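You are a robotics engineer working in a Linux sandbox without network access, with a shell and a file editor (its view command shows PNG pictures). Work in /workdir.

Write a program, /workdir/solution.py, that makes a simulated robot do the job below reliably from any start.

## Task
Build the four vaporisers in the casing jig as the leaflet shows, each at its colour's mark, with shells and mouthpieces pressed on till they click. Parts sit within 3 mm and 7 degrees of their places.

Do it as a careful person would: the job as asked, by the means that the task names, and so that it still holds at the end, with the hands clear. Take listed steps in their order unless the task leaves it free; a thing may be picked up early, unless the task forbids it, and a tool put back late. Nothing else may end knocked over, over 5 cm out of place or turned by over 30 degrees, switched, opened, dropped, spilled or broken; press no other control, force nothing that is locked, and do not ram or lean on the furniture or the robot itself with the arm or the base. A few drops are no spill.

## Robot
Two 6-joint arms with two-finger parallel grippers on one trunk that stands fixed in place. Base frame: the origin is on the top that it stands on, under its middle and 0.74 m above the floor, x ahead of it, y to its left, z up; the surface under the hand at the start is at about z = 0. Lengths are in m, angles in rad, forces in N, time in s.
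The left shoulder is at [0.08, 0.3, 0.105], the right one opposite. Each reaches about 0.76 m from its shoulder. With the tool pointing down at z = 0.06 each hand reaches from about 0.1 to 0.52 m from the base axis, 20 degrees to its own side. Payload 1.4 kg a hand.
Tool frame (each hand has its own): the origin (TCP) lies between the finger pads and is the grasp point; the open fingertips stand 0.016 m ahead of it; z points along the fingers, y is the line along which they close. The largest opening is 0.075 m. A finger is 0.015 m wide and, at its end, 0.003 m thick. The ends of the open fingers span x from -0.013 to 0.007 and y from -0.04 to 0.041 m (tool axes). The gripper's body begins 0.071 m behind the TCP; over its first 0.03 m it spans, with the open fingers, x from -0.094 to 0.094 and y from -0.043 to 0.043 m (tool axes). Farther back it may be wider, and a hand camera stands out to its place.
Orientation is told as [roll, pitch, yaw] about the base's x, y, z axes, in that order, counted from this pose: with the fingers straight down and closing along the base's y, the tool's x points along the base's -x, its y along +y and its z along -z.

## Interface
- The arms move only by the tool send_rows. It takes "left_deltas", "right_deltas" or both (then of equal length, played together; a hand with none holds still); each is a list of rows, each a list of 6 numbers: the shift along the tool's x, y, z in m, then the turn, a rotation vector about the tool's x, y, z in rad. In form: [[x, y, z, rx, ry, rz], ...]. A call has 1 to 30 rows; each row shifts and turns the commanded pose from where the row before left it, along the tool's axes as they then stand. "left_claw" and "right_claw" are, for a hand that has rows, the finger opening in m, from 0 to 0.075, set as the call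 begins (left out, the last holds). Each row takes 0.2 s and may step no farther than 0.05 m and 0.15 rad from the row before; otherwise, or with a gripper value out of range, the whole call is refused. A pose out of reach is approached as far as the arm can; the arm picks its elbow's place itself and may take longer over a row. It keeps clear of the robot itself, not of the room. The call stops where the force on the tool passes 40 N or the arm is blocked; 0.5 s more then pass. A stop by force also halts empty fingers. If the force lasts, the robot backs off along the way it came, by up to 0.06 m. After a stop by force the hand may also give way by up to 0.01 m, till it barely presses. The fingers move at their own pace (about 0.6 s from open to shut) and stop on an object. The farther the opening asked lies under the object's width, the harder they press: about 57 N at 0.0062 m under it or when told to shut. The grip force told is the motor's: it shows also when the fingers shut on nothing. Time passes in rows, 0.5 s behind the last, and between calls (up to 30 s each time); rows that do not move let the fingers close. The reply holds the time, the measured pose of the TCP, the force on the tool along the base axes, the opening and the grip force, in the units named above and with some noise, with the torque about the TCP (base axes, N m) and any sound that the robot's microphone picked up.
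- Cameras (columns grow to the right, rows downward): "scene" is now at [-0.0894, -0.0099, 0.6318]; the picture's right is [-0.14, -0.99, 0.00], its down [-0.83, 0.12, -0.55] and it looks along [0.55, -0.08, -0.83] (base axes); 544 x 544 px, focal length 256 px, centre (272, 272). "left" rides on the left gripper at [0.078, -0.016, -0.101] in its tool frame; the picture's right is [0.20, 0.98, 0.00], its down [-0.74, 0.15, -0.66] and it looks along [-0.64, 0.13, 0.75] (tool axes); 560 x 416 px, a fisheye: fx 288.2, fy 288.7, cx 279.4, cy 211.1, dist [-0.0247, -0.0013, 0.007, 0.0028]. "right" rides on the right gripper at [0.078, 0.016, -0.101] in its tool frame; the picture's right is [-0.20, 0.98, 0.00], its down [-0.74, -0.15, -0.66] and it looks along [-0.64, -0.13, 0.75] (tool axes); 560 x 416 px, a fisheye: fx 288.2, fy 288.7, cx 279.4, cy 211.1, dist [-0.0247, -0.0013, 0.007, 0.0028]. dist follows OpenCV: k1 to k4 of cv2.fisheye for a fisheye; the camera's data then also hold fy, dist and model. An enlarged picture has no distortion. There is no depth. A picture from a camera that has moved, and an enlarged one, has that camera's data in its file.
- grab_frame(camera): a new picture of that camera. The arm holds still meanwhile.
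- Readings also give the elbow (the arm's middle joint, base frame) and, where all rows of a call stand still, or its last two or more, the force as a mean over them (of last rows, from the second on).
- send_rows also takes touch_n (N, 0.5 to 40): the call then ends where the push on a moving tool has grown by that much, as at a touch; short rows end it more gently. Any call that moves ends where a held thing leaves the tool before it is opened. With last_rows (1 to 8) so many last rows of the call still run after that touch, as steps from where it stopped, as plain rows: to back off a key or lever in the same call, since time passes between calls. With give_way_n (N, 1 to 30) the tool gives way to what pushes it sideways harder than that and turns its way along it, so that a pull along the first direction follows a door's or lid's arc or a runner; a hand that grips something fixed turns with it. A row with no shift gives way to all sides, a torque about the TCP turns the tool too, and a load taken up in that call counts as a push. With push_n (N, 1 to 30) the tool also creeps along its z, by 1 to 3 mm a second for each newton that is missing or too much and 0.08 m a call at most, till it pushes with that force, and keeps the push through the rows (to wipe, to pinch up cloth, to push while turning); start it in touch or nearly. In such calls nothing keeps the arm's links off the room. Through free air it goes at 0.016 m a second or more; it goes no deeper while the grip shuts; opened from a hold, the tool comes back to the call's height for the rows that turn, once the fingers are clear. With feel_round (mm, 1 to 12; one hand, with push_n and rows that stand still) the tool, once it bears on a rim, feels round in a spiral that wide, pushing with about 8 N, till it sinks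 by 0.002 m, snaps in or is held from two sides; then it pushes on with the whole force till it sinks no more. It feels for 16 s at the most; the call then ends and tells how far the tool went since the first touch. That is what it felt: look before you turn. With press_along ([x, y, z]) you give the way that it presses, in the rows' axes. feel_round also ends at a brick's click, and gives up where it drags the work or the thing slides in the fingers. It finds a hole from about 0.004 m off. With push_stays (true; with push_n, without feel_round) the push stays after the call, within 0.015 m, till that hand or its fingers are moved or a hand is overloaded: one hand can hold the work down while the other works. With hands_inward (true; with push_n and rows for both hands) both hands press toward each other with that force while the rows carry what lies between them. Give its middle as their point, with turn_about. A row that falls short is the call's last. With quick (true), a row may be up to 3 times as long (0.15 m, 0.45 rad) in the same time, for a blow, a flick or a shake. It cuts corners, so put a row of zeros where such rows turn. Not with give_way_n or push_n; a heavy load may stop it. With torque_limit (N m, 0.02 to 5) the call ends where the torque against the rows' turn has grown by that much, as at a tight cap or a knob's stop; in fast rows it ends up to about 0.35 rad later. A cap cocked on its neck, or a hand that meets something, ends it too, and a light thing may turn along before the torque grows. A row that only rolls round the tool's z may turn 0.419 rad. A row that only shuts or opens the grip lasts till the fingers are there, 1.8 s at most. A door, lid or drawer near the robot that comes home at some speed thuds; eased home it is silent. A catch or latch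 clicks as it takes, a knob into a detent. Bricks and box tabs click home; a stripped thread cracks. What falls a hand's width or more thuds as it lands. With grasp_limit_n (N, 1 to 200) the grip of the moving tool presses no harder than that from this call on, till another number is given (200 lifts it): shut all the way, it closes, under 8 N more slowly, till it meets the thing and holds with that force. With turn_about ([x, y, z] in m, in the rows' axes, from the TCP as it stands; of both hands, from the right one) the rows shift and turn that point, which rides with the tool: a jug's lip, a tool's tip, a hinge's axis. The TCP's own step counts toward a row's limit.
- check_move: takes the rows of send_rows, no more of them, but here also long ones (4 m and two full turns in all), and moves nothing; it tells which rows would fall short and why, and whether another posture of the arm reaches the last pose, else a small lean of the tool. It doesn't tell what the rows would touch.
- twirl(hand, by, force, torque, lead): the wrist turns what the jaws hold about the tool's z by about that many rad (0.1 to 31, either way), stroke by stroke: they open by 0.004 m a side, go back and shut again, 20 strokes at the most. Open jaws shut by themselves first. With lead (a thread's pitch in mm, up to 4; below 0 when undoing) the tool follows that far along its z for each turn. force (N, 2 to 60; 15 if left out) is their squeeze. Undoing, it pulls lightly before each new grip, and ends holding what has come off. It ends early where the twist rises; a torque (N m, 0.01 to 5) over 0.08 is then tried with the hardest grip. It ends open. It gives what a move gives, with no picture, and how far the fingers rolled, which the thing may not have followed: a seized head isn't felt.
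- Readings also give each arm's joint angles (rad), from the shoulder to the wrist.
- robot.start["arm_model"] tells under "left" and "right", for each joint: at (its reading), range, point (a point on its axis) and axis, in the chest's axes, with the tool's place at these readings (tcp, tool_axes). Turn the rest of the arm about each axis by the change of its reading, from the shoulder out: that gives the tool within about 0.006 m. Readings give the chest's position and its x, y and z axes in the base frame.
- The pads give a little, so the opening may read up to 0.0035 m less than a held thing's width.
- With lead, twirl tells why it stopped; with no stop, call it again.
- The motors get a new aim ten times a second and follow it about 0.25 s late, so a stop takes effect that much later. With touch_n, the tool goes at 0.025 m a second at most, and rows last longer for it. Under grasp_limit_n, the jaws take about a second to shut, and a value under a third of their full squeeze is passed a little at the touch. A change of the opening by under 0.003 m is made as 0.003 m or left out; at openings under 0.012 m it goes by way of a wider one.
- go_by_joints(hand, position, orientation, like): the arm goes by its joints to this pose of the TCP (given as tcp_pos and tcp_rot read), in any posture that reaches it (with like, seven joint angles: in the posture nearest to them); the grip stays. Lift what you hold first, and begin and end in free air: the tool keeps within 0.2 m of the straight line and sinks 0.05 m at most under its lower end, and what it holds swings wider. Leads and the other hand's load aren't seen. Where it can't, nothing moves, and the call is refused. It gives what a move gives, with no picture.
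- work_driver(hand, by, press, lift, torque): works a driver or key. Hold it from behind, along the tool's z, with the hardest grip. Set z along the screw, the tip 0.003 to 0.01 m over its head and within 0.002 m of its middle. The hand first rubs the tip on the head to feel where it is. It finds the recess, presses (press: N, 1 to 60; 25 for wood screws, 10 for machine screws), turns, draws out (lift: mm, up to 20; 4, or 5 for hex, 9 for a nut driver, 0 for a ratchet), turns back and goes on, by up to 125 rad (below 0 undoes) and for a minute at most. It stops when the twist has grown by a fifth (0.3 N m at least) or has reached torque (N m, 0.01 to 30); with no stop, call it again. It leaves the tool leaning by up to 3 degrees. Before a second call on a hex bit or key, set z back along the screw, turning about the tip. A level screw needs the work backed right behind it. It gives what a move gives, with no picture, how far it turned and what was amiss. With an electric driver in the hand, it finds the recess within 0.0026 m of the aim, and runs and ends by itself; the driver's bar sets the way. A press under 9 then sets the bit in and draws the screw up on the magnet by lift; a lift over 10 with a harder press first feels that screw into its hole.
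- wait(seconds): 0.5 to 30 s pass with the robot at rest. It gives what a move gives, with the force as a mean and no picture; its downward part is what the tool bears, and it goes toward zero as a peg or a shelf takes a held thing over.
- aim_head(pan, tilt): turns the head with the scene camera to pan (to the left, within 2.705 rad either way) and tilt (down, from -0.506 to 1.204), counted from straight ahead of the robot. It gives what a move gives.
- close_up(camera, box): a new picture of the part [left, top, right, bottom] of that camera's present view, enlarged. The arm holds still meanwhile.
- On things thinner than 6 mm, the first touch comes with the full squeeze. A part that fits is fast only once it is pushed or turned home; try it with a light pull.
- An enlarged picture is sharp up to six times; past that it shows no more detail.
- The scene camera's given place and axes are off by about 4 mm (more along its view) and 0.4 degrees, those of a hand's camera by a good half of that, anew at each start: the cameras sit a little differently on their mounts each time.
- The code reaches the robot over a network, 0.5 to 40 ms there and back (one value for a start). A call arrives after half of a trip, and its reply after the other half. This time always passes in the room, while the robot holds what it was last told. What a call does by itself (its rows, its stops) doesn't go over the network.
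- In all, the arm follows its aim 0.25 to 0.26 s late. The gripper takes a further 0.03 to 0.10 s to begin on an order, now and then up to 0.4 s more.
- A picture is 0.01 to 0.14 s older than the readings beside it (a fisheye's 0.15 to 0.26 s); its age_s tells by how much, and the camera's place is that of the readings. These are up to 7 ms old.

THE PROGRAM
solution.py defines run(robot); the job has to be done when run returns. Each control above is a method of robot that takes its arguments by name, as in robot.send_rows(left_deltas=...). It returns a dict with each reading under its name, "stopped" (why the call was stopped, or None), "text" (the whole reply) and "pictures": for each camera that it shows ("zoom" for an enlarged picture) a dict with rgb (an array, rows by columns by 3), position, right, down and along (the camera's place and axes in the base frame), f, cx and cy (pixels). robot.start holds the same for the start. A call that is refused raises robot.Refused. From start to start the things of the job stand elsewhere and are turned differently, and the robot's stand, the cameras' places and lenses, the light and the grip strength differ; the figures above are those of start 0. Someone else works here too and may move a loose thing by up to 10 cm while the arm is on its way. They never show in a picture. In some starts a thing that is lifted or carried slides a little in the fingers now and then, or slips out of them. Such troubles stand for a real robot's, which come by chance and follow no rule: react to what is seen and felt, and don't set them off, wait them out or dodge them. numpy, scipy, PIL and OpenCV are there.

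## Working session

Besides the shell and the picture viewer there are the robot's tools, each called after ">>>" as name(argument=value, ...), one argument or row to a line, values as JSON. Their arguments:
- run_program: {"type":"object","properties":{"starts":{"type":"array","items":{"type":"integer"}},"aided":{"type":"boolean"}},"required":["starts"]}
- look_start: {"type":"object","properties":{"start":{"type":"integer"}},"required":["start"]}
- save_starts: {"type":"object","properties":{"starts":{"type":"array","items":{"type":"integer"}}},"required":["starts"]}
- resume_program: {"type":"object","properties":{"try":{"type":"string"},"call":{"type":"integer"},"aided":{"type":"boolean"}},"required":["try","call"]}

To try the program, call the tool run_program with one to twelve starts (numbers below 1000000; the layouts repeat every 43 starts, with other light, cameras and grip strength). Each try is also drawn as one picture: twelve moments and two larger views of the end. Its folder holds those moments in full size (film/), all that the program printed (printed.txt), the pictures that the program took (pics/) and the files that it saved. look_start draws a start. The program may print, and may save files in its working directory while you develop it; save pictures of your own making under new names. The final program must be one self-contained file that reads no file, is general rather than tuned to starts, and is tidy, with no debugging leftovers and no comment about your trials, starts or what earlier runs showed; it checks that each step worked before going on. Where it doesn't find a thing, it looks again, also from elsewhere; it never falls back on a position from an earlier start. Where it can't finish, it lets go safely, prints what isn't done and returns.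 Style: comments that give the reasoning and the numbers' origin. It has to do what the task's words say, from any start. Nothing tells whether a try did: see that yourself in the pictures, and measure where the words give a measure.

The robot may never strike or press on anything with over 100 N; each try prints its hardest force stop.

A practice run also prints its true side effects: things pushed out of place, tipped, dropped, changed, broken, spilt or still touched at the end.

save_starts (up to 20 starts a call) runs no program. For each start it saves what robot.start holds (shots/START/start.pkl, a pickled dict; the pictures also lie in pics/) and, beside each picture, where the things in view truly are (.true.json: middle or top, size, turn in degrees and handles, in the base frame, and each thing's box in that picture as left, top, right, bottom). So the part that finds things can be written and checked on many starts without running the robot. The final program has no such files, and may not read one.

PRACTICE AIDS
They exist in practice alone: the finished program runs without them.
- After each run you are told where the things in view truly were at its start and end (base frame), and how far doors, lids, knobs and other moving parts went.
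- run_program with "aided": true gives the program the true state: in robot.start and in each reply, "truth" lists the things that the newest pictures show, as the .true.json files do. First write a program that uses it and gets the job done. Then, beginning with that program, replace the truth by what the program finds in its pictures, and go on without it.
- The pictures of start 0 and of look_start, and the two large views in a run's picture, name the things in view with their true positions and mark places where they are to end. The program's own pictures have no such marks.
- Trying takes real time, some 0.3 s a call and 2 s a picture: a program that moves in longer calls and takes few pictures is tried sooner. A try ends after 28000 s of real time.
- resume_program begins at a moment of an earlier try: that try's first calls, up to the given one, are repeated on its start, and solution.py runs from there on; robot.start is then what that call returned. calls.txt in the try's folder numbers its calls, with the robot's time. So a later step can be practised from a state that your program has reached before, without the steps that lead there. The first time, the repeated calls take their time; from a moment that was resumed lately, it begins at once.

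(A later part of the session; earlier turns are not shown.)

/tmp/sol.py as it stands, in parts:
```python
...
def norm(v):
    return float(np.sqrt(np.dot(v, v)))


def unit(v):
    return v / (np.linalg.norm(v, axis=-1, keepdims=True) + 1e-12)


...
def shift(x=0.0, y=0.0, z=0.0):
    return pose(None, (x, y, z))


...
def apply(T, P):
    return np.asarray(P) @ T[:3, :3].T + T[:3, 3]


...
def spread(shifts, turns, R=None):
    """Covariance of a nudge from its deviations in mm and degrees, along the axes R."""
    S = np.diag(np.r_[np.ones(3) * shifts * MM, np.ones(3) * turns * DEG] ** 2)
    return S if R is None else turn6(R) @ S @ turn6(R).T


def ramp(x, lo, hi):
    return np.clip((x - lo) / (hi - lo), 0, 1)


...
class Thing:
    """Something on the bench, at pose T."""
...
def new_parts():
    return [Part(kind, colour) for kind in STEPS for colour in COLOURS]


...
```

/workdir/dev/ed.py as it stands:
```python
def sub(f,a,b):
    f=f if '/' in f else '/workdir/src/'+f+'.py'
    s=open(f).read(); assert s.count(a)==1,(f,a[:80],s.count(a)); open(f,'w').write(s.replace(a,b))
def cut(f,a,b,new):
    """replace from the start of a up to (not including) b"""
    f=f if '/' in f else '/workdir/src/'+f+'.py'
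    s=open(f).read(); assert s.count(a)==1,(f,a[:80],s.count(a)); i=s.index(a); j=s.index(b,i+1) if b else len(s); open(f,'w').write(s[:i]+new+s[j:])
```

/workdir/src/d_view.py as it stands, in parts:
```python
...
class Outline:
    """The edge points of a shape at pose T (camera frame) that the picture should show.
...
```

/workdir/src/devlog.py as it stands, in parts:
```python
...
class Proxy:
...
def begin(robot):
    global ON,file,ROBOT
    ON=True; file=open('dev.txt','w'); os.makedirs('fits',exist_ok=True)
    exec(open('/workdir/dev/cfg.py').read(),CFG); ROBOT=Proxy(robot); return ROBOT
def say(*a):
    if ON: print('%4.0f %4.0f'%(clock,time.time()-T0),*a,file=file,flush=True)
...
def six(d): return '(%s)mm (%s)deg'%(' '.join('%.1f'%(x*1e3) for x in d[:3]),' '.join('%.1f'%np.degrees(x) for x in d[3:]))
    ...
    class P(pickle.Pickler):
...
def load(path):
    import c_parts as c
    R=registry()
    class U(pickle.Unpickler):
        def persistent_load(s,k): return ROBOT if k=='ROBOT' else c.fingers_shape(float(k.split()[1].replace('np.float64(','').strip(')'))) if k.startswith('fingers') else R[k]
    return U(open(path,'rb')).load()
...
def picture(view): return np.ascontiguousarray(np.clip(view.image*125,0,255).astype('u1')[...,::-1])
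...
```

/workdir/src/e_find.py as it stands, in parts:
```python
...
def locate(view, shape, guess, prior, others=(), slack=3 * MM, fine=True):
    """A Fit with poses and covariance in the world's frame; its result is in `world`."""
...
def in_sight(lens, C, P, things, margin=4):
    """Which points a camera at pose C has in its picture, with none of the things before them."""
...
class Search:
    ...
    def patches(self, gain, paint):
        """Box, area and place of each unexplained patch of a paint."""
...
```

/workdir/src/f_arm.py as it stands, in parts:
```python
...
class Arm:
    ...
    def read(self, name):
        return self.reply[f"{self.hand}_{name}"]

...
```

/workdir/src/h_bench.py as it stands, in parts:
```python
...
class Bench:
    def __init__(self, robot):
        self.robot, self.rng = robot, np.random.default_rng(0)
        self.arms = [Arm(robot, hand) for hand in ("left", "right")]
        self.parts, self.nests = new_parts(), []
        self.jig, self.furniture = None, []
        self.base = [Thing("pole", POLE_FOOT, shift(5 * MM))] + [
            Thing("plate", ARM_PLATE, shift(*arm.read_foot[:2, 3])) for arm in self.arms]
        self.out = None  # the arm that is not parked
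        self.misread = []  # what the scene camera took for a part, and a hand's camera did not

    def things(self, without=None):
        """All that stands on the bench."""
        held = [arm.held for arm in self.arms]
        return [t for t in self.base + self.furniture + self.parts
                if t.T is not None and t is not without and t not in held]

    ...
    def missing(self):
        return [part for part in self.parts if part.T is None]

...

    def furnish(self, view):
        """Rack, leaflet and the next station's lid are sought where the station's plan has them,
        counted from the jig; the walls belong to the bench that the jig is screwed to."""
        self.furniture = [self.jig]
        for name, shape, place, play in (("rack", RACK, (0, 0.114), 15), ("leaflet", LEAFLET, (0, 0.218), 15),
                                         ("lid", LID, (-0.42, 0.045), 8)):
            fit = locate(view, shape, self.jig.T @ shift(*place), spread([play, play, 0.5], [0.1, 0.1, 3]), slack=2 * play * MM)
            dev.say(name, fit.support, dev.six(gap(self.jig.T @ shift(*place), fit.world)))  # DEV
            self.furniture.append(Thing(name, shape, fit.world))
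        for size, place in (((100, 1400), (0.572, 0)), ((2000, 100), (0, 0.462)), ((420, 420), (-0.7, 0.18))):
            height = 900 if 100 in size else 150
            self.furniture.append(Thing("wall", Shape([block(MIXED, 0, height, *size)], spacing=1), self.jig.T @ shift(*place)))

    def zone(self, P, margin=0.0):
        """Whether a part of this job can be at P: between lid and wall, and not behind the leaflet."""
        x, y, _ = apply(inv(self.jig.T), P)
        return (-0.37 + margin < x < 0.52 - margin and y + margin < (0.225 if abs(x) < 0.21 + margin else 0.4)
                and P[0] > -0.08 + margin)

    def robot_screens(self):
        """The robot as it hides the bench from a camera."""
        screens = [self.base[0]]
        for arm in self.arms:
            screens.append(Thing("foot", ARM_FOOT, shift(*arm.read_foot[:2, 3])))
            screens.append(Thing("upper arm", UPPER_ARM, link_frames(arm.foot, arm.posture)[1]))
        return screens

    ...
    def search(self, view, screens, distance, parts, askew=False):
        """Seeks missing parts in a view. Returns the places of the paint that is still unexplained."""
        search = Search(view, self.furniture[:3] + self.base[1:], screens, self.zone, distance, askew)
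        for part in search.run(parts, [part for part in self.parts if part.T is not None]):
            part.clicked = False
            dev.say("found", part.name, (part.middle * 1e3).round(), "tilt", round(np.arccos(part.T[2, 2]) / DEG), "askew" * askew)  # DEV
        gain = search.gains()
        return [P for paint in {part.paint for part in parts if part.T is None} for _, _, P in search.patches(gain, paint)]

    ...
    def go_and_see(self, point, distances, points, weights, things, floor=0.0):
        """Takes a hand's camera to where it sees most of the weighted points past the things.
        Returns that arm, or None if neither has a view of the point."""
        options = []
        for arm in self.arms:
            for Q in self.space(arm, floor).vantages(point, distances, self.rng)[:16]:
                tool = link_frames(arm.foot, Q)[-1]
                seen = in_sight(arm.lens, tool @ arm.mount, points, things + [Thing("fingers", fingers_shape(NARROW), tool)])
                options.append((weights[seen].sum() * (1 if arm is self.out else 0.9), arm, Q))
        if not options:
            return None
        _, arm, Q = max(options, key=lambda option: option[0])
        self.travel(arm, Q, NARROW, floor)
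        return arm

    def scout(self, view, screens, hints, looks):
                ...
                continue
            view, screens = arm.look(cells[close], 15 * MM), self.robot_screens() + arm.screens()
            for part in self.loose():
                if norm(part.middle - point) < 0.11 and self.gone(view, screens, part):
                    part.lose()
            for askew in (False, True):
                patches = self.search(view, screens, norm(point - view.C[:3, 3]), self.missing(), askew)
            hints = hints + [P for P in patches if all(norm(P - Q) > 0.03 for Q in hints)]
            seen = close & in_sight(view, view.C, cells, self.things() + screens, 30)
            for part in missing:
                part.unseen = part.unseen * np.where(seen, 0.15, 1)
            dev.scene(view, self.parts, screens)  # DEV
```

```bash
cd /workdir && export OMP_NUM_THREADS=1 OPENBLAS_NUM_THREADS=1; grep -n "go_and_see\|furniture\[" src/*.py; grep -n "def vantages" -A32 src/g_plan.py; cat src/i_hands.py
```

```text
src/h_bench.py:210:        search = Search(view, self.furniture[:3] + self.base[1:], screens, self.zone, distance, askew)
src/h_bench.py:267:    def go_and_see(self, point, distances, points, weights, things, floor=0.0):
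src/h_bench.py:287:        cells[room_among(self.furniture[:2], np.c_[cells, np.zeros(len(cells))]) < 20 * MM, 2] = 25 * MM
src/h_bench.py:308:            arm = self.go_and_see(point, (0.21, 0.3), cells[close], weights[close],
src/i_hands.py:368:            arm = self.go_and_see(corners.mean(0), (0.17, 0.22), points, self.rng.random(len(points)), others)
162:    def vantages(self, point, distances, rng, count=2500):
163-        """Free postures from which the hand's camera sees the point beyond the fingers. Near an arm's
164-        foot there are few; then a flatter, farther view will do, with the point off the picture's middle."""
165-        arm, found = self.arm, np.zeros((0, 6))
166-        for bold in (0, 0.5, 1, 1, 1):
167-            sight = -unit(rng.normal(size=(count, 3)) * [1, 1, 0] * (0.5 + 0.4 * bold) + UP)
168-            right = unit(np.cross(sight, rng.normal(size=(count, 3))))
169-            C = np.zeros((count, 4, 4)) + np.eye(4)
170-            # The fingers fill the picture's lower half, so the point is kept some 18 degrees above its middle.
171-            turns = (rng.uniform(-1, 1, (count, 3)) * [10, 30, 0] * bold - [18, 0, 0]) * DEG
172-            C[:, :3, :3] = np.stack([right, np.cross(sight, right), sight], -1) @ Rotation.from_rotvec(turns).as_matrix()
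173-            C[:, :3, 3] = point - sight * rng.uniform(distances[0], distances[1] + 0.1 * bold, (count, 1))
174-            Q = joints_for(arm.foot, C @ inv(arm.mount))
175-            keep = np.flatnonzero(arm.strain(Q) < 0.3 + 0.6 * bold)[:200]
176-            Q, eye = Q[keep], C[keep, :3, 3]
177-            ray = point + np.linspace(0.2, 0.9, 12)[:, None, None] * (eye - point)
178-            clear = room_among(self.things, np.dstack([ray, np.zeros(ray.shape[:2])])).min(0) > 10 * MM
179-            robot = np.vstack([self.robot[len(FOOT_BALLS):], arm_balls(arm.foot, PARKED, BODY_BALLS)[:1]])
180-            clear &= (np.linalg.norm(ray[:, :, None] - robot[:, :3], axis=-1) > robot[:, 3] - 10 * MM).all((0, 2))
181-            if clear.any():
182-                found = np.vstack([found, Q[clear][self.room(Q[clear], arm.opening) > 22 * MM]])
183-            if len(found) >= 12:
184-                break
185-        return found
186-
187-
188-TIP = FINGER[0][0] * MM  # the fingertips, ahead of the TCP
189-BACK = 32 * MM  # from this far back the hand looks at a part, and so far it withdraws
190-LIFT = 25 * MM
191-HOVER = 14 * MM  # over what a part goes onto, the hand first looks from this height
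192-SPARES = ((7 * MM, 0.0), (4 * MM, 0.25), (2.2 * MM, 0.9))  # room between finger and part, and its cost
193-
194-
from h_bench import *  # DEV


# ---------------------------------------------------------------------------
# Handling: taking a part, setting it down, and building it in.
# ---------------------------------------------------------------------------
# Where a part that catches on an edge is tried next, in mm along and across the camera's
# view. Along it the pictures tell least.
PECKS = np.array([(0, 0), (0, 0), (1.2, 0), (-1.2, 0), (0, 0.9), (0, -0.9), (2.3, 0), (-2.3, 0),
                  (1.2, 1.2), (-1.2, -1.2), (1.2, -1.2), (-1.2, 1.2)]) * MM


class Hands(Bench):
    # -- Loose parts ------------------------------------------------------------

    def fit_loose(self, arm, part, margin):
        view = arm.look(apply(part.T, part.shape.corners), margin)
        T, others = part.T, self.near(part.middle, part)
        if not part.kind.symmetric:
            marks = [facing(view, part, arm.find(view, part.shape, way, part.doubt, others, trust=np.inf),
                            others + arm.screens()) for way in (T, T @ HALF_TURN)]
            dev.say("   facing %.2f %.2f" % tuple(marks))  # DEV
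            T = T @ HALF_TURN if marks[1] > marks[0] + 0.03 else T
        fit = arm.find(view, part.shape, T, part.doubt, others, trust=0.75)
        if part.kind is SHELL and band_wrong(view, part, fit.world, others + arm.screens()):
            T = fit.world @ shift(z=LENGTH * MM) @ pose(rx(np.pi))
            fit = arm.find(view, part.shape, T, part.doubt, others, trust=np.inf)
        dev.fit(view, fit, part.name)  # DEV
        dev.say("   sharp %.2f surprise %.1f" % (fit.sharpness, fit.surprise), dev.six(gap(T, fit.world)))  # DEV
        return fit

    def sight(self, arm, part, margin=16 * MM, least=0.45):
        """Finds where this arm will meet a loose part. One that lies as was thought mostly has a support
        of 0.75 or more; otherwise it is sought all round that place, in any pose. If nothing better
        turns up, the `least` will do: white on white, half of an outline is not to be seen."""
        believed = Thing(part.name, part.shape, part.T)
        fit = self.fit_loose(arm, part, margin)
        if fit.support < 0.75:
            view = arm.look(apply(part.T, part.shape.corners), 70 * MM)
            for askew in (False, True):
                part.lose(believed.middle)
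                self.search(view, self.robot_screens() + arm.screens(), norm(believed.middle - view.C[:3, 3]), [part], askew)
                dev.scene(view, [part], self.parts)  # DEV
                if part.T is not None:
                    fit = max(fit, self.fit_loose(arm, part, margin), key=lambda f: f.sharpness)
                if fit.support > 0.75:
                    break
        if fit.support < least:
            self.distrust(part, believed)
            raise Trouble(f"the {part.name} is not where it was seen")
        part.T, part.doubt = fit.world, fit.doubt + spread(1, 0.5)

    # -- The part in the hand ---------------------------------------------------

    def feel_load(self, arm, view, others):
        """Measures how the held part sits in the fingers; True if it is seen there.

        It can slide down between them, and swing a little about the line that they close along. But
        it seldom does, while glossy sides and a white ground often make a wrong pose fit fairly well:
        so the pose that it had is given up only for one that fits clearly better.
        """
        M, back = inv(arm.mount), inv(view.C)
        others = [(t.shape, back @ t.T) for t in others] + [(arm.screens()[0].shape, M)]
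        pinch, R = TIP / 2 * UP, turn6(M[:3, :3])
        down = np.r_[-arm.tool[2, :3] * [1, 0, 1], 0, 0, 0]

        def fit_from(start, T, shifts, turns, slide, slack):
            lever = np.eye(6)
            lever[:3, 3:] = -skew(T[:3, 3] - pinch)
            prior = lever @ spread(shifts, turns) @ lever.T + np.outer(down, down) * slide ** 2
            return Fit(view, arm.load, M @ T, R @ prior @ R.T, others, slack, M @ start)

        def swung(degrees):
            return shift(*pinch) @ pose(ry(degrees * DEG)) @ shift(*-pinch) @ arm.in_hand

        # Each fit is tied to the grip, since errors along the line of sight would add up from fit to fit.
        tries = ((1 * MM,) if arm.seen_well else (1 * MM, 2 * MM, 5 * MM))
        fit = max((fit_from(arm.in_hand, arm.gripped, [1, 0.5, 1], [1, 2, 1], MM, slack) for slack in tries),
                  key=lambda f: f.evidence)
        if fit.support < 0.8:
            starts = [nudge(arm.in_hand, down * by * MM) for by in (0, 2, 4, 8)] + [swung(a) for a in (-7, 7)]
            moved = max((fit_from(T, arm.in_hand, [1.5, 0.5, 1.5], [1, 5, 1], 5 * MM, slack)
                         for T in starts for slack in (2 * MM, 6 * MM)[:1 + (T is starts[0])]), key=lambda f: f.evidence)
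            dev.say("   still %.2f %.2f %.0f moved %.2f %.2f %.0f" % (fit.support, fit.sharpness, fit.evidence, moved.support, moved.sharpness, moved.evidence), dev.six(gap(fit.T, moved.T)))  # DEV
            if moved.support > 0.6 and moved.evidence > fit.evidence + 0.15 * max(fit.count, 100):
                fit, arm.gripped, arm.seen_well = moved, arm.mount @ moved.T, 0.0
        dev.say("   in hand", dev.six(gap(arm.gripped, arm.mount @ fit.T)), "step", dev.six(gap(arm.in_hand, arm.mount @ fit.T)), "sharp %.2f" % fit.sharpness)  # DEV
        view.load_fit = fit  # DEV
        seen = fit.support > (0.35 if arm.seen_well else 0.5)
        if seen and fit.sharpness > arm.seen_well - 0.12:
            arm.in_hand, arm.seen_well = arm.mount @ fit.T, max(arm.seen_well, fit.sharpness)
        return seen

    def check_load(self, arm):
        view = arm.look(apply(arm.carried, arm.load.corners), 14 * MM)
        seen = self.feel_load(arm, view, self.near(arm.tool[:3, 3]))
        dev.fit(view, view.load_fit, "held")  # DEV
        return seen

    @staticmethod
    def shifted(move, times=1):
        """Whether the part has moved in the fingers by more than the move's clearances allow for."""
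        return not move.begun and not within(move.G, inv(move.arm.in_hand), TIP * UP, times * 4 * MM, times * 6)

    def take(self, move):
        """Grips and lifts a part; leaves it alone if it turns out to lie otherwise than was planned for."""
        arm, part, planned = move.arm, move.part, move.part.T
        tool = planned @ move.G
        try:
            if move.cornered:  # the robot's guard reckons with the opening as it is
                arm.stay(opening=move.opening)
            self.go(arm, tool @ shift(z=-BACK), tool, lifted(tool, LIFT, move.cornered), opening=move.opening)
        except Barred:
            return
        self.sight(arm, part)
        if not within(planned, part.T, part.shape.centre, 7 * MM, 9):
            return
        tool = part.T @ move.G
        blocked = (arm.line(tool @ shift(z=-0.8 * BACK), tool @ shift(z=-2 * MM), step=8 * MM) or norm(arm.force) > 9
                   or arm.settle(tool, 0.7 * MM))
        if not blocked:
            pinched = inv(arm.tool) @ part.T @ shift(z=move.height)
            dev.say("   closing", dev.six(gap(inv(move.G), inv(arm.tool) @ part.T)), arm.force)  # DEV
            arm.stay(opening=0.0, grasp_limit_n=part.kind.squeeze)
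        width = arm.read("gripper_width")
        dev.say("   width %.1f of %.1f" % (width / MM, move.width / MM), arm.read("grasp_force"), arm.force)  # DEV
        slant = wrap(np.arctan2(move.G[1, 1], move.G[0, 1]), np.pi)
        turned = 5 * DEG < abs(slant) < 85 * DEG and width < 0.75 * move.width
        if blocked or not move.width / (3 if turned else 2) < width < move.width + 3 * MM:
            arm.stay(opening=move.opening)
            arm.line(arm.tool @ shift(z=-BACK), step=8 * MM, rest=1)
            part.doubt = part.doubt + spread([2, 2, 0], [0, 0, 2])
            raise Trouble(f"the fingers missed the {part.name}")
        # The jaws have centred the part and squared it up between them.
        meant = inv(move.G) @ shift(z=move.height)
        arm.gripped = nudge(meant, gap(meant, pinched) * [1, 0, 1, 0, 1, 0]) @ shift(z=-move.height)
        if turned:  # gripped at a slant, it has swung round till its flat sides lie on the pads
            arm.gripped, move.width = arm.gripped @ pose(rz(slant - np.sign(slant) * np.pi / 2)), width + MM
        arm.held, arm.in_hand, arm.seen_well = part, arm.gripped, 0.0
        if not move.begun:
            arm.line(lifted(arm.tool, LIFT, move.cornered), step=8 * MM, rest=1)
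            if not self.check_load(arm):
                raise Trouble(f"the {part.name} does not sit in the fingers as it should")

    @staticmethod
    def let_go(move):
        arm = move.arm
        move.part.T, arm.held = arm.carried, None
        arm.stay(opening=move.release)
        if arm.read("gripper_width") < move.release - 2 * MM:  # a finger bears on something and would drag it along
            arm.stay(opening=move.width + 2 * MM)
        arm.line(arm.tool @ shift(z=-BACK), step=8 * MM, rest=1)

    def set_down(self, move):
        """Lowers the held part till it touches, lets it go, and sees how it has come to rest."""
        arm, part = move.arm, move.part
        tool = move.target @ inv(arm.in_hand)
        self.go(arm, shift(z=LIFT) @ tool, tool)
        height = 3 * MM if self.check_load(arm) else LIFT
        if self.shifted(move):
            return
        dev.checkpoint("over place " + part.name, self)  # DEV
        over = shift(z=height) @ move.target @ inv(arm.in_hand)
        if not (arm.line(over, step=8 * MM) or norm(arm.force) > 9 or arm.settle(over, 1.5 * MM)):
            arm.sink(arm.tool, np.arange(2 * MM, height + 12 * MM, 1.5 * MM), 2.5)
        arm.ease()
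        self.let_go(move)
        part.T, part.doubt, part.clicked = move.rest, spread([2.5, 2.5, 0.7], [1, 1, 4]), False
        self.sight(arm, part, 25 * MM, 0.35)

    def abandon(self, arm):
        """The last resort: lowers the held part onto whatever is under it, and opens the hand."""
        part = arm.held
        low = min(apply(arm.carried, arm.load.corners)[:, 2].min(), arm.tool[2, 3])
        arm.line(shift(z=-low - 5 * MM) @ arm.tool, step=5 * MM, touch_n=8)
        arm.held = None
        part.lose(arm.carried[:3, 3])
        arm.stay(opening=arm.read("gripper_width") + 12 * MM)
        arm.line(shift(z=LIFT) @ arm.tool @ shift(z=-BACK), step=8 * MM, rest=1)

    # -- Parts in the jig -------------------------------------------------------

    def view_nest(self, arm, nest, points):
        """A picture with the jig in it, which tells where the camera truly is. Returns it with the
        move from true poses to the poses that this arm has to go to for them."""
        view = arm.look(np.vstack([points, nest.T[:3, 3]]), 42 * MM)
        fit = arm.find(view, JIG, self.jig.T, np.zeros((6, 6)), self.things(self.jig))
        view.jig_fit = fit  # DEV
        dev.say("   jig", dev.six(gap(self.jig.T, fit.world)), "sd", dev.six(np.sqrt(np.diag(fit.doubt))))  # DEV
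        local = fit.world @ inv(self.jig.T) if fit.support > 0.5 else np.eye(4)
        view.C = inv(local) @ view.C
        view.screens = [Thing(t.name, t.shape, inv(local) @ t.T) for t in arm.screens()]
        return view, local

    def measure(self, view, nest, part, T, doubt, slack=4 * MM):
        """Fits a part that stands in a nest; doubt is in its own axes."""
        inside = nest.parts[2] if part.kind is SEAL else None
        others = [Thing(t.name, open_shell(t.paint), t.T) if t is inside else t for t in self.near(T[:3, 3], part)]
        R = turn6(T[:3, :3])
        fit = locate(view, part.shape, T, R @ doubt @ R.T + spread(0.25, 0.15), others + view.screens, slack)
        fit.mark = facing(view, part, fit, others + view.screens) if part.kind is CORE else 0.0
        return fit

    def seated(self, view, nest, part):
        """Whether a part sits in its place in the nest; if so, notes just how."""
        kind, seat = part.kind, nest.seats(part.kind)[0]
        doubt = spread([0.8, 0.6, 0.8], [0.6, 0.6, 1.5]) if kind is CORE else spread(1, [0.7, 0.7, 2.5])
        fit = self.measure(view, nest, part, seat, doubt)
        dev.fit(view, [view.jig_fit, fit], "built")  # DEV
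        dev.say("   built", dev.own(seat, fit.world), "mark %.2f" % fit.mark, dev.truth(part.name))  # DEV
        # Much of a core's outline is white on white.
        if fit.support < (0.42 if kind is CORE else 0.55) or not within(seat, fit.world, part.shape.centre, 3.5 * MM, 6):
            return False
        if shows_through(view, part.shape, fit, self.jig, self.near(seat[:3, 3], part) + view.screens) > 0.55:
            return False
        if kind is CORE and fit.mark < max(self.measure(view, nest, part, seat @ HALF_TURN, doubt).mark - 0.1, -0.5):
            return False
        part.T = shift(z=seat[2, 3] - fit.world[2, 3]) @ fit.world
        part.doubt = spread([0.5, 0.5, 0.8], [0.3, 0.3, 0.8])
        return True

    def refit(self, view, nest, base, move):
        """The pose of a built part that the held one is about to go onto."""
        if move.part.kind is SHELL and base.kind is CAP and move.arm.carried[2, 3] < 45 * MM:
            return base.T  # close under the shell too little of the cap is seen
        fit = self.measure(view, nest, base, base.T, base.doubt)
        view.fits.append(fit)  # DEV
        dev.say("   base", dev.six(gap(base.T, fit.world)))  # DEV
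        if fit.count > 80 and fit.support < 0.3 and not move.begun:
            dev.fit(view, view.fits, "aim")  # DEV
            raise Trouble(f"the {base.name} is no longer in its place")
        if base.kind is CAP and fit.support > 0.7:  # it has 1.5 mm of play in the nest, and may have been pushed
            base.T = shift(z=base.T[2, 3] - fit.world[2, 3]) @ fit.world
        return fit.world if fit.support > 0.55 else base.T

    def aim(self, move, nest, lips):
        """Looks at the held part and at what it goes onto. For each of the lips, returns the pose
        that this arm has to bring it down towards for it to pass."""
        arm, kind = move.arm, move.part.kind
        view, local = self.view_nest(arm, nest, apply(arm.carried, arm.load.corners))
        if not self.feel_load(arm, view, self.near(nest.T[:3, 3])):
            raise Trouble(f"the {move.part.name} does not sit in the fingers as it should")
        view.fits = [view.jig_fit, view.load_fit]  # DEV
        goals = {}
        for lip in lips:
            edge = nest.T @ shift(z=lip)
            # A shell goes over the core, which may lean, and only then onto the cap.
            base = next((part for part in nest.parts[2::-1] if kind is not SHELL or lip > 0.02 or part.kind is CAP), None)
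            if base:
                edge = self.refit(view, nest, base, move) @ shift(z=kind.level + lip - base.kind.level)
            goals[lip] = local @ shift(z=edge[2, 3] - lip - nest.T[2, 3]) @ nest.under(edge, move.target)
        dev.fit(view, view.fits, "aim")  # DEV
        return goals

    @staticmethod
    def fingers_down(move, lip):
        """The height of the held part at which the opened fingers come level with the lip."""
        fingers = placed(inv(move.arm.in_hand), hand_balls(move.release, 1))
        return lip - (fingers[:, 2] - fingers[:, 3]).min()

    def depths(self, move, lip):
        """The steps down from 2 mm over a lip: short ones past it, then on till the part must have met
        its seat. Fingers that open inside the shell wedge in it, so with a seal they stay over its rim."""
        kind, end = move.part.kind, -4.5 * MM
        if lip != kind.lips[-1]:
            end = lip - 7.5 * MM
        elif kind is SEAL:
            end = max(self.fingers_down(move, lip) + MM, -MM)
        steps, total = np.r_[3, 4.5, 6, 8:30:2] * MM, lip + 2 * MM - end
        return [*steps[steps < total - 0.7 * MM], total]

    @staticmethod
    def press(arm, point):
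        """Presses harder and harder till it clicks; True if it has. Such fits take up to 30 N."""
        for _ in range(14):
            if "snap" in arm.sounds or arm.force[2] > 34 or arm.bear(point, 4):
                break
            dev.say("      press", dev.six(gap(pose(arm.carried[:3, :3], point), arm.carried)), arm.force.round(1), arm.sounds)  # DEV
        return "snap" in arm.sounds

    def pass_lip(self, move, nest, goals, lips):
        """Brings the held part down past the first of its lips; past the last, on till it is home."""
        arm, kind = move.arm, move.part.kind
        lip, last = lips[0], len(lips) == 1
        for tried, peck in enumerate(PECKS):
            height = gap(goals[lip], arm.carried)[2]
            if tried == 0 and height < lip - 2 * MM:  # it was gripped where it already stood
                met = not last or arm.sink(arm.tool, np.arange(2 * MM, max(height, 0) + 5 * MM, 2 * MM))
            else:
                if height < lip - 2 * MM:
                    arm.line(shift(z=lip - height) @ arm.tool, step=4 * MM)
                guard = dict(touch_n=12) if height > lip + 30 * MM else {}
                if arm.line(shift(z=lip + 4 * MM) @ goals[lip] @ inv(arm.in_hand), step=5 * MM, rest=1, **guard):
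                    break
                if tried < 2 or tried % 2 == 0:
                    goals.update(self.aim(move, nest, lips))
                    if self.shifted(move, 2):
                        break
                along = unit((goals[lip] - arm.camera())[:3, 3] * [1, 1, 0])
                offset = peck[0] * along + peck[1] * np.cross(UP, along) + (lip + 2 * MM) * UP
                over = shift(*offset) @ goals[lip] @ inv(arm.in_hand)
                if arm.line(over) or arm.settle(over):
                    break
                dev.say("   peck", tried, dev.own(goals[lip], arm.carried), arm.force)  # DEV
                met = arm.sink(over, self.depths(move, lip), 3.5 if last else 6)
            height = gap(goals[lip], arm.carried)[2]
            dev.say("   lowered", met, "lip %.1f" % (lip / MM), dev.own(goals[lip], arm.carried), arm.force)  # DEV
            # Heights are seen to about 2 mm, so a stop that is less far past the lip may be on it.
            past = lip - 4 * MM
            if last:
                past = min(lip - 2.3 * MM, (2.6 if kind.clicks and tried < 4 and not move.begun else 5) * MM)
            if kind is CAP and tried:  # the fingers may have stopped it, on the nest's rim
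                past = max(past, self.fingers_down(move, lip) + MM)
            if not met or height < past:
                if not last and met:
                    arm.ease()
                if not (last and kind.clicks) or self.press(arm, goals[lip][:3, 3]):
                    return
                break  # it has slid in the fingers by now, or it is wedged
            arm.ease()
        raise Trouble(f"the {move.part.name} does not go home")

    def build_in(self, move, nest):
        """Puts the held part in its place, lets it go and checks it."""
        arm, part, kind = move.arm, move.part, move.part.kind
        if not move.begun:
            self.go(arm, shift(z=kind.rise + HOVER) @ move.target @ inv(arm.in_hand))
        dev.checkpoint("hover " + part.name, self)  # DEV
        try:
            goals = self.aim(move, nest, kind.lips)
            if self.shifted(move):
                return
            arm.sounds = []
            for k in range(len(kind.lips)):
                self.pass_lip(move, nest, goals, kind.lips[k:])
        except Trouble:
            nest.doubtful = True
            if arm.held:
                arm.ease()
                height = gap(move.target, arm.carried)[2]
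                # Pulled off again, it might take the others along; let go, it finds its own way straight.
                if kind.clicks and not move.begun and height < 0.8 * kind.lips[0] - 2 * MM:
                    self.let_go(move)
                    part.lose()
                else:
                    arm.line(shift(z=kind.rise + HOVER - height) @ arm.tool, step=6 * MM, rest=1)
            raise
        part.clicked = kind.clicks
        arm.ease()
        dev.versus(arm, "in")  # DEV
        self.let_go(move)
        view, _ = self.view_nest(arm, nest, apply(move.target, part.shape.corners))
        if not self.seated(view, nest, part):
            nest.doubtful = True
            part.lose()
            raise Trouble(f"the {part.name} is not seen in its place")
        nest.parts.append(part)
        dev.checkpoint("built " + part.name, self)  # DEV

    def inspect(self, nest):
        """Finds out with a hand's camera what truly stands in a nest. A part is taken to have left
        its place only if two views say so."""
        kind = nest.kind or MOUTHPIECE
        corners = apply(nest.seats(kind)[0], next(iter(kind.shapes.values())).corners)
        points = np.vstack([corners[::len(corners) // 30], apply(self.jig.T, JIG.points[::40])])
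        others = [t for t in self.things(self.jig) if t not in nest.parts]
        for last in (False, True):
            arm = self.go_and_see(corners.mean(0), (0.17, 0.22), points, self.rng.random(len(points)), others)
            if arm is None:
                raise Trouble("no hand can look at the jig")
            view, _ = self.view_nest(arm, nest, corners)
            part = next((p for p in self.missing() if nest.takes(p)), None)
            if part and self.on_its_way(view, nest, part):
                break
            if not nest.parts or self.seated(view, nest, nest.parts[-1]):
                if part is None or last:
                    break
            elif last:
                nest.parts.pop().lose()
                while nest.parts and not self.seated(view, nest, nest.parts[-1]):
                    nest.parts.pop().lose()
        nest.doubtful = False

    def on_its_way(self, view, nest, part):
        """Seeks a missing part in its seat and on the way down to it; True if it is there."""
        kind = part.kind
        if self.seated(view, nest, part):
            if part.clicked or not kind.clicks:
                nest.parts.append(part)
            return True
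        heights = np.arange(3 * MM, kind.lips[0] + 4 * MM, (3 + 3 * (kind is SHELL)) * MM)
        ways = [pose(rx(a * DEG)) @ turn for a in ((0,) if kind is SHELL else (0, 15, -15))
                for turn in [np.eye(4), HALF_TURN][:2 - kind.symmetric]]
        fits = [self.measure(view, nest, part, nest.seats(kind)[0] @ shift(z=height) @ way, spread(2.5, 6), 5 * MM)
                for height in heights for way in ways]
        fit = max(fits, key=lambda f: f.sharpness + f.mark)
        dev.fit(view, fit, "on its way")  # DEV
        dev.say("   at", dev.own(nest.seats(kind)[0], fit.world))  # DEV
        if fit.support > 0.7:
            part.T, part.doubt, part.clicked = fit.world, spread(1.5, 2), False
        return fit.support > 0.7
```

```bash
cd /workdir && export OMP_NUM_THREADS=1 OPENBLAS_NUM_THREADS=1; cat > /tmp/e.py <<'E'
import sys; sys.path.insert(0,'/workdir/dev')
from ed import *
cut('h_bench','''    def furnish(self, view):''','''        for size, place in (((100, 1400)''','''    def furnish(self, view):
        """Rack, leaflet and the next station's lid are sought about where the station's plan has them,
        counted from the jig; the walls belong to the bench that the jig is screwed to."""
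        self.furniture = [self.jig]
        for name, shape, (x, y), play in (("rack", RACK, (0, 0.114), 15), ("leaflet", LEAFLET, (0, 0.222), 15),
                                          ("lid", LID, (-0.42, 0.045), 8)):
            prior = spread([play, play, 0.5], [0.1, 0.1, 3])
            fit = max((locate(view, shape, self.jig.T @ shift(x + aside * play * MM, y), prior, slack=2 * play * MM)
                       for aside in (0, -4, 4)), key=lambda f: f.evidence)
            dev.say(name, fit.support, dev.six(gap(self.jig.T @ shift(x, y), fit.world)))  # DEV
            self.furniture.append(Thing(name, shape, fit.world))
        self.leaflet = self.furniture[2]
''')
sub('h_bench','self.jig, self.furniture = None, []','self.jig, self.leaflet, self.furniture = None, None, []')
cut('h_bench','''        x, y, _ = apply(inv(self.jig.T), P)
        return (-0.37''','''    def robot_screens''','''        x, y, _ = apply(inv(self.jig.T), P)
        along, behind, _ = apply(inv(self.leaflet.T), P)
        return (-0.37 + margin < x < 0.52 - margin and y < 0.4 - margin and P[0] > -0.08 + margin
                and (behind < 3 * MM - margin or abs(along) > LEAFLET.high[0] + margin))

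''')
sub('h_bench','''        return [P for paint in {part.paint for part in parts if part.T is None} for _, _, P in search.patches(gain, paint)]''',
'''        paints = {paint for part in parts if part.T is None for paint in (part.paint, BLUE)[:1 + (part.kind is CORE)]}
        return [P for paint in paints for _, _, P in search.patches(gain, paint)]''')
sub('h_bench','''    def go_and_see(self,''','''    def shows(self, lens, C, points, things, margin=4):
        """At which points of the bench a camera would notice a missing part. A core's white pad,
        45 mm higher, is hard to make out against the leaflet."""
        seen = in_sight(lens, C, points, things, margin)
        if any(part.kind is CORE for part in self.missing()):
            seen &= np.isinf(LEAFLET.hit(inv(C) @ self.leaflet.T, unit(apply(inv(C), points + 45 * MM * UP)))[0])
        return seen

    def go_and_see(self,''')
sub('h_bench','seen = in_sight(arm.lens, tool @ arm.mount, points,','seen = self.shows(arm.lens, tool @ arm.mount, points,')
sub('h_bench','''        hidden = np.where(in_sight(view, view.C, cells, self.things() + screens), 0.05, 1.0) \\
            * (0.15 + ramp(cells[:, 0], -0.02, 0.08))''','''        hidden = np.where(self.shows(view, view.C, cells, self.things() + screens), 0.05, 1.0)
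        hidden *= 0.15 + ramp(cells[:, 0], -0.02, 0.08)''')
sub('h_bench','seen = close & in_sight(view, view.C, cells,','seen = close & self.shows(view, view.C, cells,')
E
python3 /tmp/e.py
cat > dev/scenetest.py <<'E'
"""scenetest.py: the first scene picture of each start, searched anew and compared with what was found then"""
import sys,glob,re,time; sys.path[:0]=['/workdir/src','/workdir/dev']
import devlog as dev
from j_job import *
from viz import sheet
runs={}
for d in sorted(glob.glob('/workdir/runs/0[1-9]*_start*')):
    try: t=open(d+'/dev.txt').read()
    except OSError: continue
    m=re.search(r'#(\d+) scene; missing',t); ck=sorted(glob.glob(d+'/ck*.pkl'))
    if m and ck and int(d.split('/')[-1][:3])>=18 and 'jig support' in t[:m.start()] and int(m.group(1))==3: runs[int(d.split('start')[1])]=(d,ck[0])
want=[int(a) for a in sys.argv[1:]] or sorted(runs); ims=[]
for s in want:
    if s not in runs: continue
    d,ck=runs[s]
    try: job=dev.load(ck)[0]; _,view,old,screens=dev.load(d+'/fits/003.pkl')
    except Exception as e: print(s,'cannot load',e); continue
    job.parts=new_parts(); job.furnish(view); t=time.time()
    hints=job.search(view,screens,0.75,job.parts)
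    msg=[]
    for p in job.parts:
        c=[o for o in old if o.name==p.name and o.T is not None]
        if p.T is None: msg.append('MISSING '+p.name+('' if len(c)<sum(q.name==p.name for q in old) else ' (was found)'))
        elif not c or min(norm(o.middle-p.middle) for o in c)>3*MM: msg.append('new %s %s'%(p.name,(p.middle*1e3).round()))
    print(s,'%.0fs'%(time.time()-t),'leaflet',(apply(inv(job.jig.T),job.leaflet.T[:3,3])[:2]*1e3).round(),'rack',(apply(inv(job.jig.T),job.furniture[1].T[:3,3])[:2]*1e3).round(),'lid',(apply(inv(job.jig.T),job.furniture[3].T[:3,3])[:2]*1e3).round(),msg,len(hints),flush=True)
    im=dev.picture(view)
    for p in job.furniture[:4]:
        for u,v in Outline(view,p.shape,inv(view.C)@p.T,most=200).uv: cv2.circle(im,(int(u),int(v)),3,(255,0,255),-1)
    cv2.imwrite('/tmp/sc%d.jpg'%s,im[:im.shape[0]//2])
E
(python3 dev/scenetest.py 0 1 2 3 4 5 6 7 8 9 > /tmp/a.txt 2>&1 &  python3 dev/scenetest.py 10 11 12 13 14 15 16 17 18 19 > /tmp/b.txt 2>&1; wait); cat /tmp/a.txt /tmp/b.txt
```

```text
0 14s leaflet [-15. 222.] rack [  0. 114.] lid [-420.   45.] ['MISSING purple end cap'] 1
1 18s leaflet [ -0. 222.] rack [ -0. 115.] lid [-422.   46.] ['MISSING purple end cap', 'MISSING core'] 4
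2 16s leaflet [ -0. 222.] rack [ -0. 115.] lid [-422.   45.] [] 0
3 17s leaflet [-19. 216.] rack [  0. 114.] lid [-417.   45.] ['MISSING purple end cap', 'MISSING top seal'] 5
4 18s leaflet [  0. 222.] rack [  0. 115.] lid [-422.   46.] ['MISSING red end cap'] 1
5 19s leaflet [  3. 223.] rack [  1. 115.] lid [-417.   45.] ['MISSING top seal'] 1
6 17s leaflet [ -0. 221.] rack [  0. 114.] lid [-422.   45.] [] 0
7 18s leaflet [  8. 220.] rack [ -0. 114.] lid [-423.   46.] [] 0
8 17s leaflet [ 42. 208.] rack [  0. 115.] lid [-421.   46.] [] 0
9 15s leaflet [  1. 222.] rack [  0. 115.] lid [-420.   46.] ['MISSING purple end cap'] 1
10 17s leaflet [ -0. 222.] rack [ 19. 125.] lid [-422.   46.] [] 0
11 15s leaflet [ -5. 223.] rack [ -0. 114.] lid [-422.   46.] [] 0
12 15s leaflet [ -1. 222.] rack [  0. 115.] lid [-423.   46.] [] 0
13 19s leaflet [  2. 222.] rack [  0. 114.] lid [-421.   46.] [] 0
14 16s leaflet [ -1. 221.] rack [ -0. 114.] lid [-423.   46.] ['MISSING yellow end cap'] 1
15 18s leaflet [-22. 225.] rack [ -0. 114.] lid [-423.   46.] [] 0
16 23s leaflet [-59. 225.] rack [ -0. 114.] lid [-421.   46.] ['new core [ 488. -106.   40.]'] 0
17 18s leaflet [ -6. 223.] rack [  1. 114.] lid [-416.   45.] ['MISSING core', 'MISSING top seal'] 4
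18 20s leaflet [  4. 221.] rack [  0. 114.] lid [-414.   46.] [] 0
```

```bash
cd /workdir && python3 - <<'E'
import sys; sys.path.insert(0,'dev')
from viz import sheet,cv2
ims=[cv2.imread(f'runs/{d}/fits/003.jpg') for d in ('018_start0','018_start1','018_start3','021_start4','019_start17','021_start9')]
ims=[cv2.resize(i,(900,int(900*i.shape[0]/i.shape[1])),interpolation=cv2.INTER_AREA)[:460] for i in ims]
import numpy as np
cv2.imwrite('/tmp/m.png',np.vstack([np.hstack(ims[k:k+2]) for k in (0,2,4)]))
E
for d in 018_start0 018_start1 018_start3 021_start4 019_start17 021_start9 021_start5 022_start14; do echo $d; awk '/#3 scene/{f=1} /CK .* stock/{exit} f&&/found|scene;/' runs/$d/dev.txt | cut -c1-90; done
```

```text
018_start0
   7   61    #3 scene; missing ['purple end cap']
  93  176 found purple end cap [ 82. -10.   9.] tilt 0 
  93  176    #18 scene; missing []
018_start1
   7   59    #3 scene; missing ['purple end cap', 'core']
  88  171 found purple end cap [457. 175.   9.] tilt 0 
  88  172    #18 scene; missing ['core']
  98  183    #19 scene; missing ['core']
 104  191 found core [402. 150.  40.] tilt 0 
 104  191    #20 scene; missing []
018_start3
   7   57    #3 scene; missing ['purple end cap', 'top seal']
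  91  169 found purple end cap [69. 82.  9.] tilt 2 
  91  169    #18 scene; missing ['top seal']
  95  175    #19 scene; missing ['top seal']
  99  182    #20 scene; missing ['top seal']
 107  192    #21 scene; missing ['top seal']
 119  205    #22 scene; missing ['top seal']
 126  215    #23 scene; missing ['top seal']
021_start4
   7   82    #3 scene; missing ['red end cap']
 103  206 found red end cap [142. -33.   9.] tilt 0 
 103  207    #18 scene; missing ['blue end cap']
 112  218 found blue end cap [204.   9.   9.] tilt 1 
 112  218    #19 scene; missing []
019_start17
   8   69    #3 scene; missing ['core', 'top seal']
  90  151 found core [ 495. -605.   40.] tilt 1 
  90  151    #18 scene; missing ['top seal']
  98  159    #19 scene; missing ['top seal']
 103  165    #20 scene; missing ['top seal']
 106  169 found top seal [ 107. -524.    7.] tilt 0 
 106  170    #21 scene; missing []
021_start9
   7   67    #3 scene; missing ['purple end cap']
  93  180 found purple end cap [ 91. -18.   9.] tilt 1 
  93  180    #18 scene; missing []
021_start5
   8   77    #3 scene; missing ['top seal']
  96  199    #18 scene; missing ['top seal']
 106  211 found top seal [ 118. -418.    7.] tilt 0 
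 106  211    #19 scene; missing []
022_start14
   8   73    #3 scene; missing ['yellow end cap']
  94  178 found yellow end cap [151. 336.   9.] tilt 1 
  94  178    #18 scene; missing []
```

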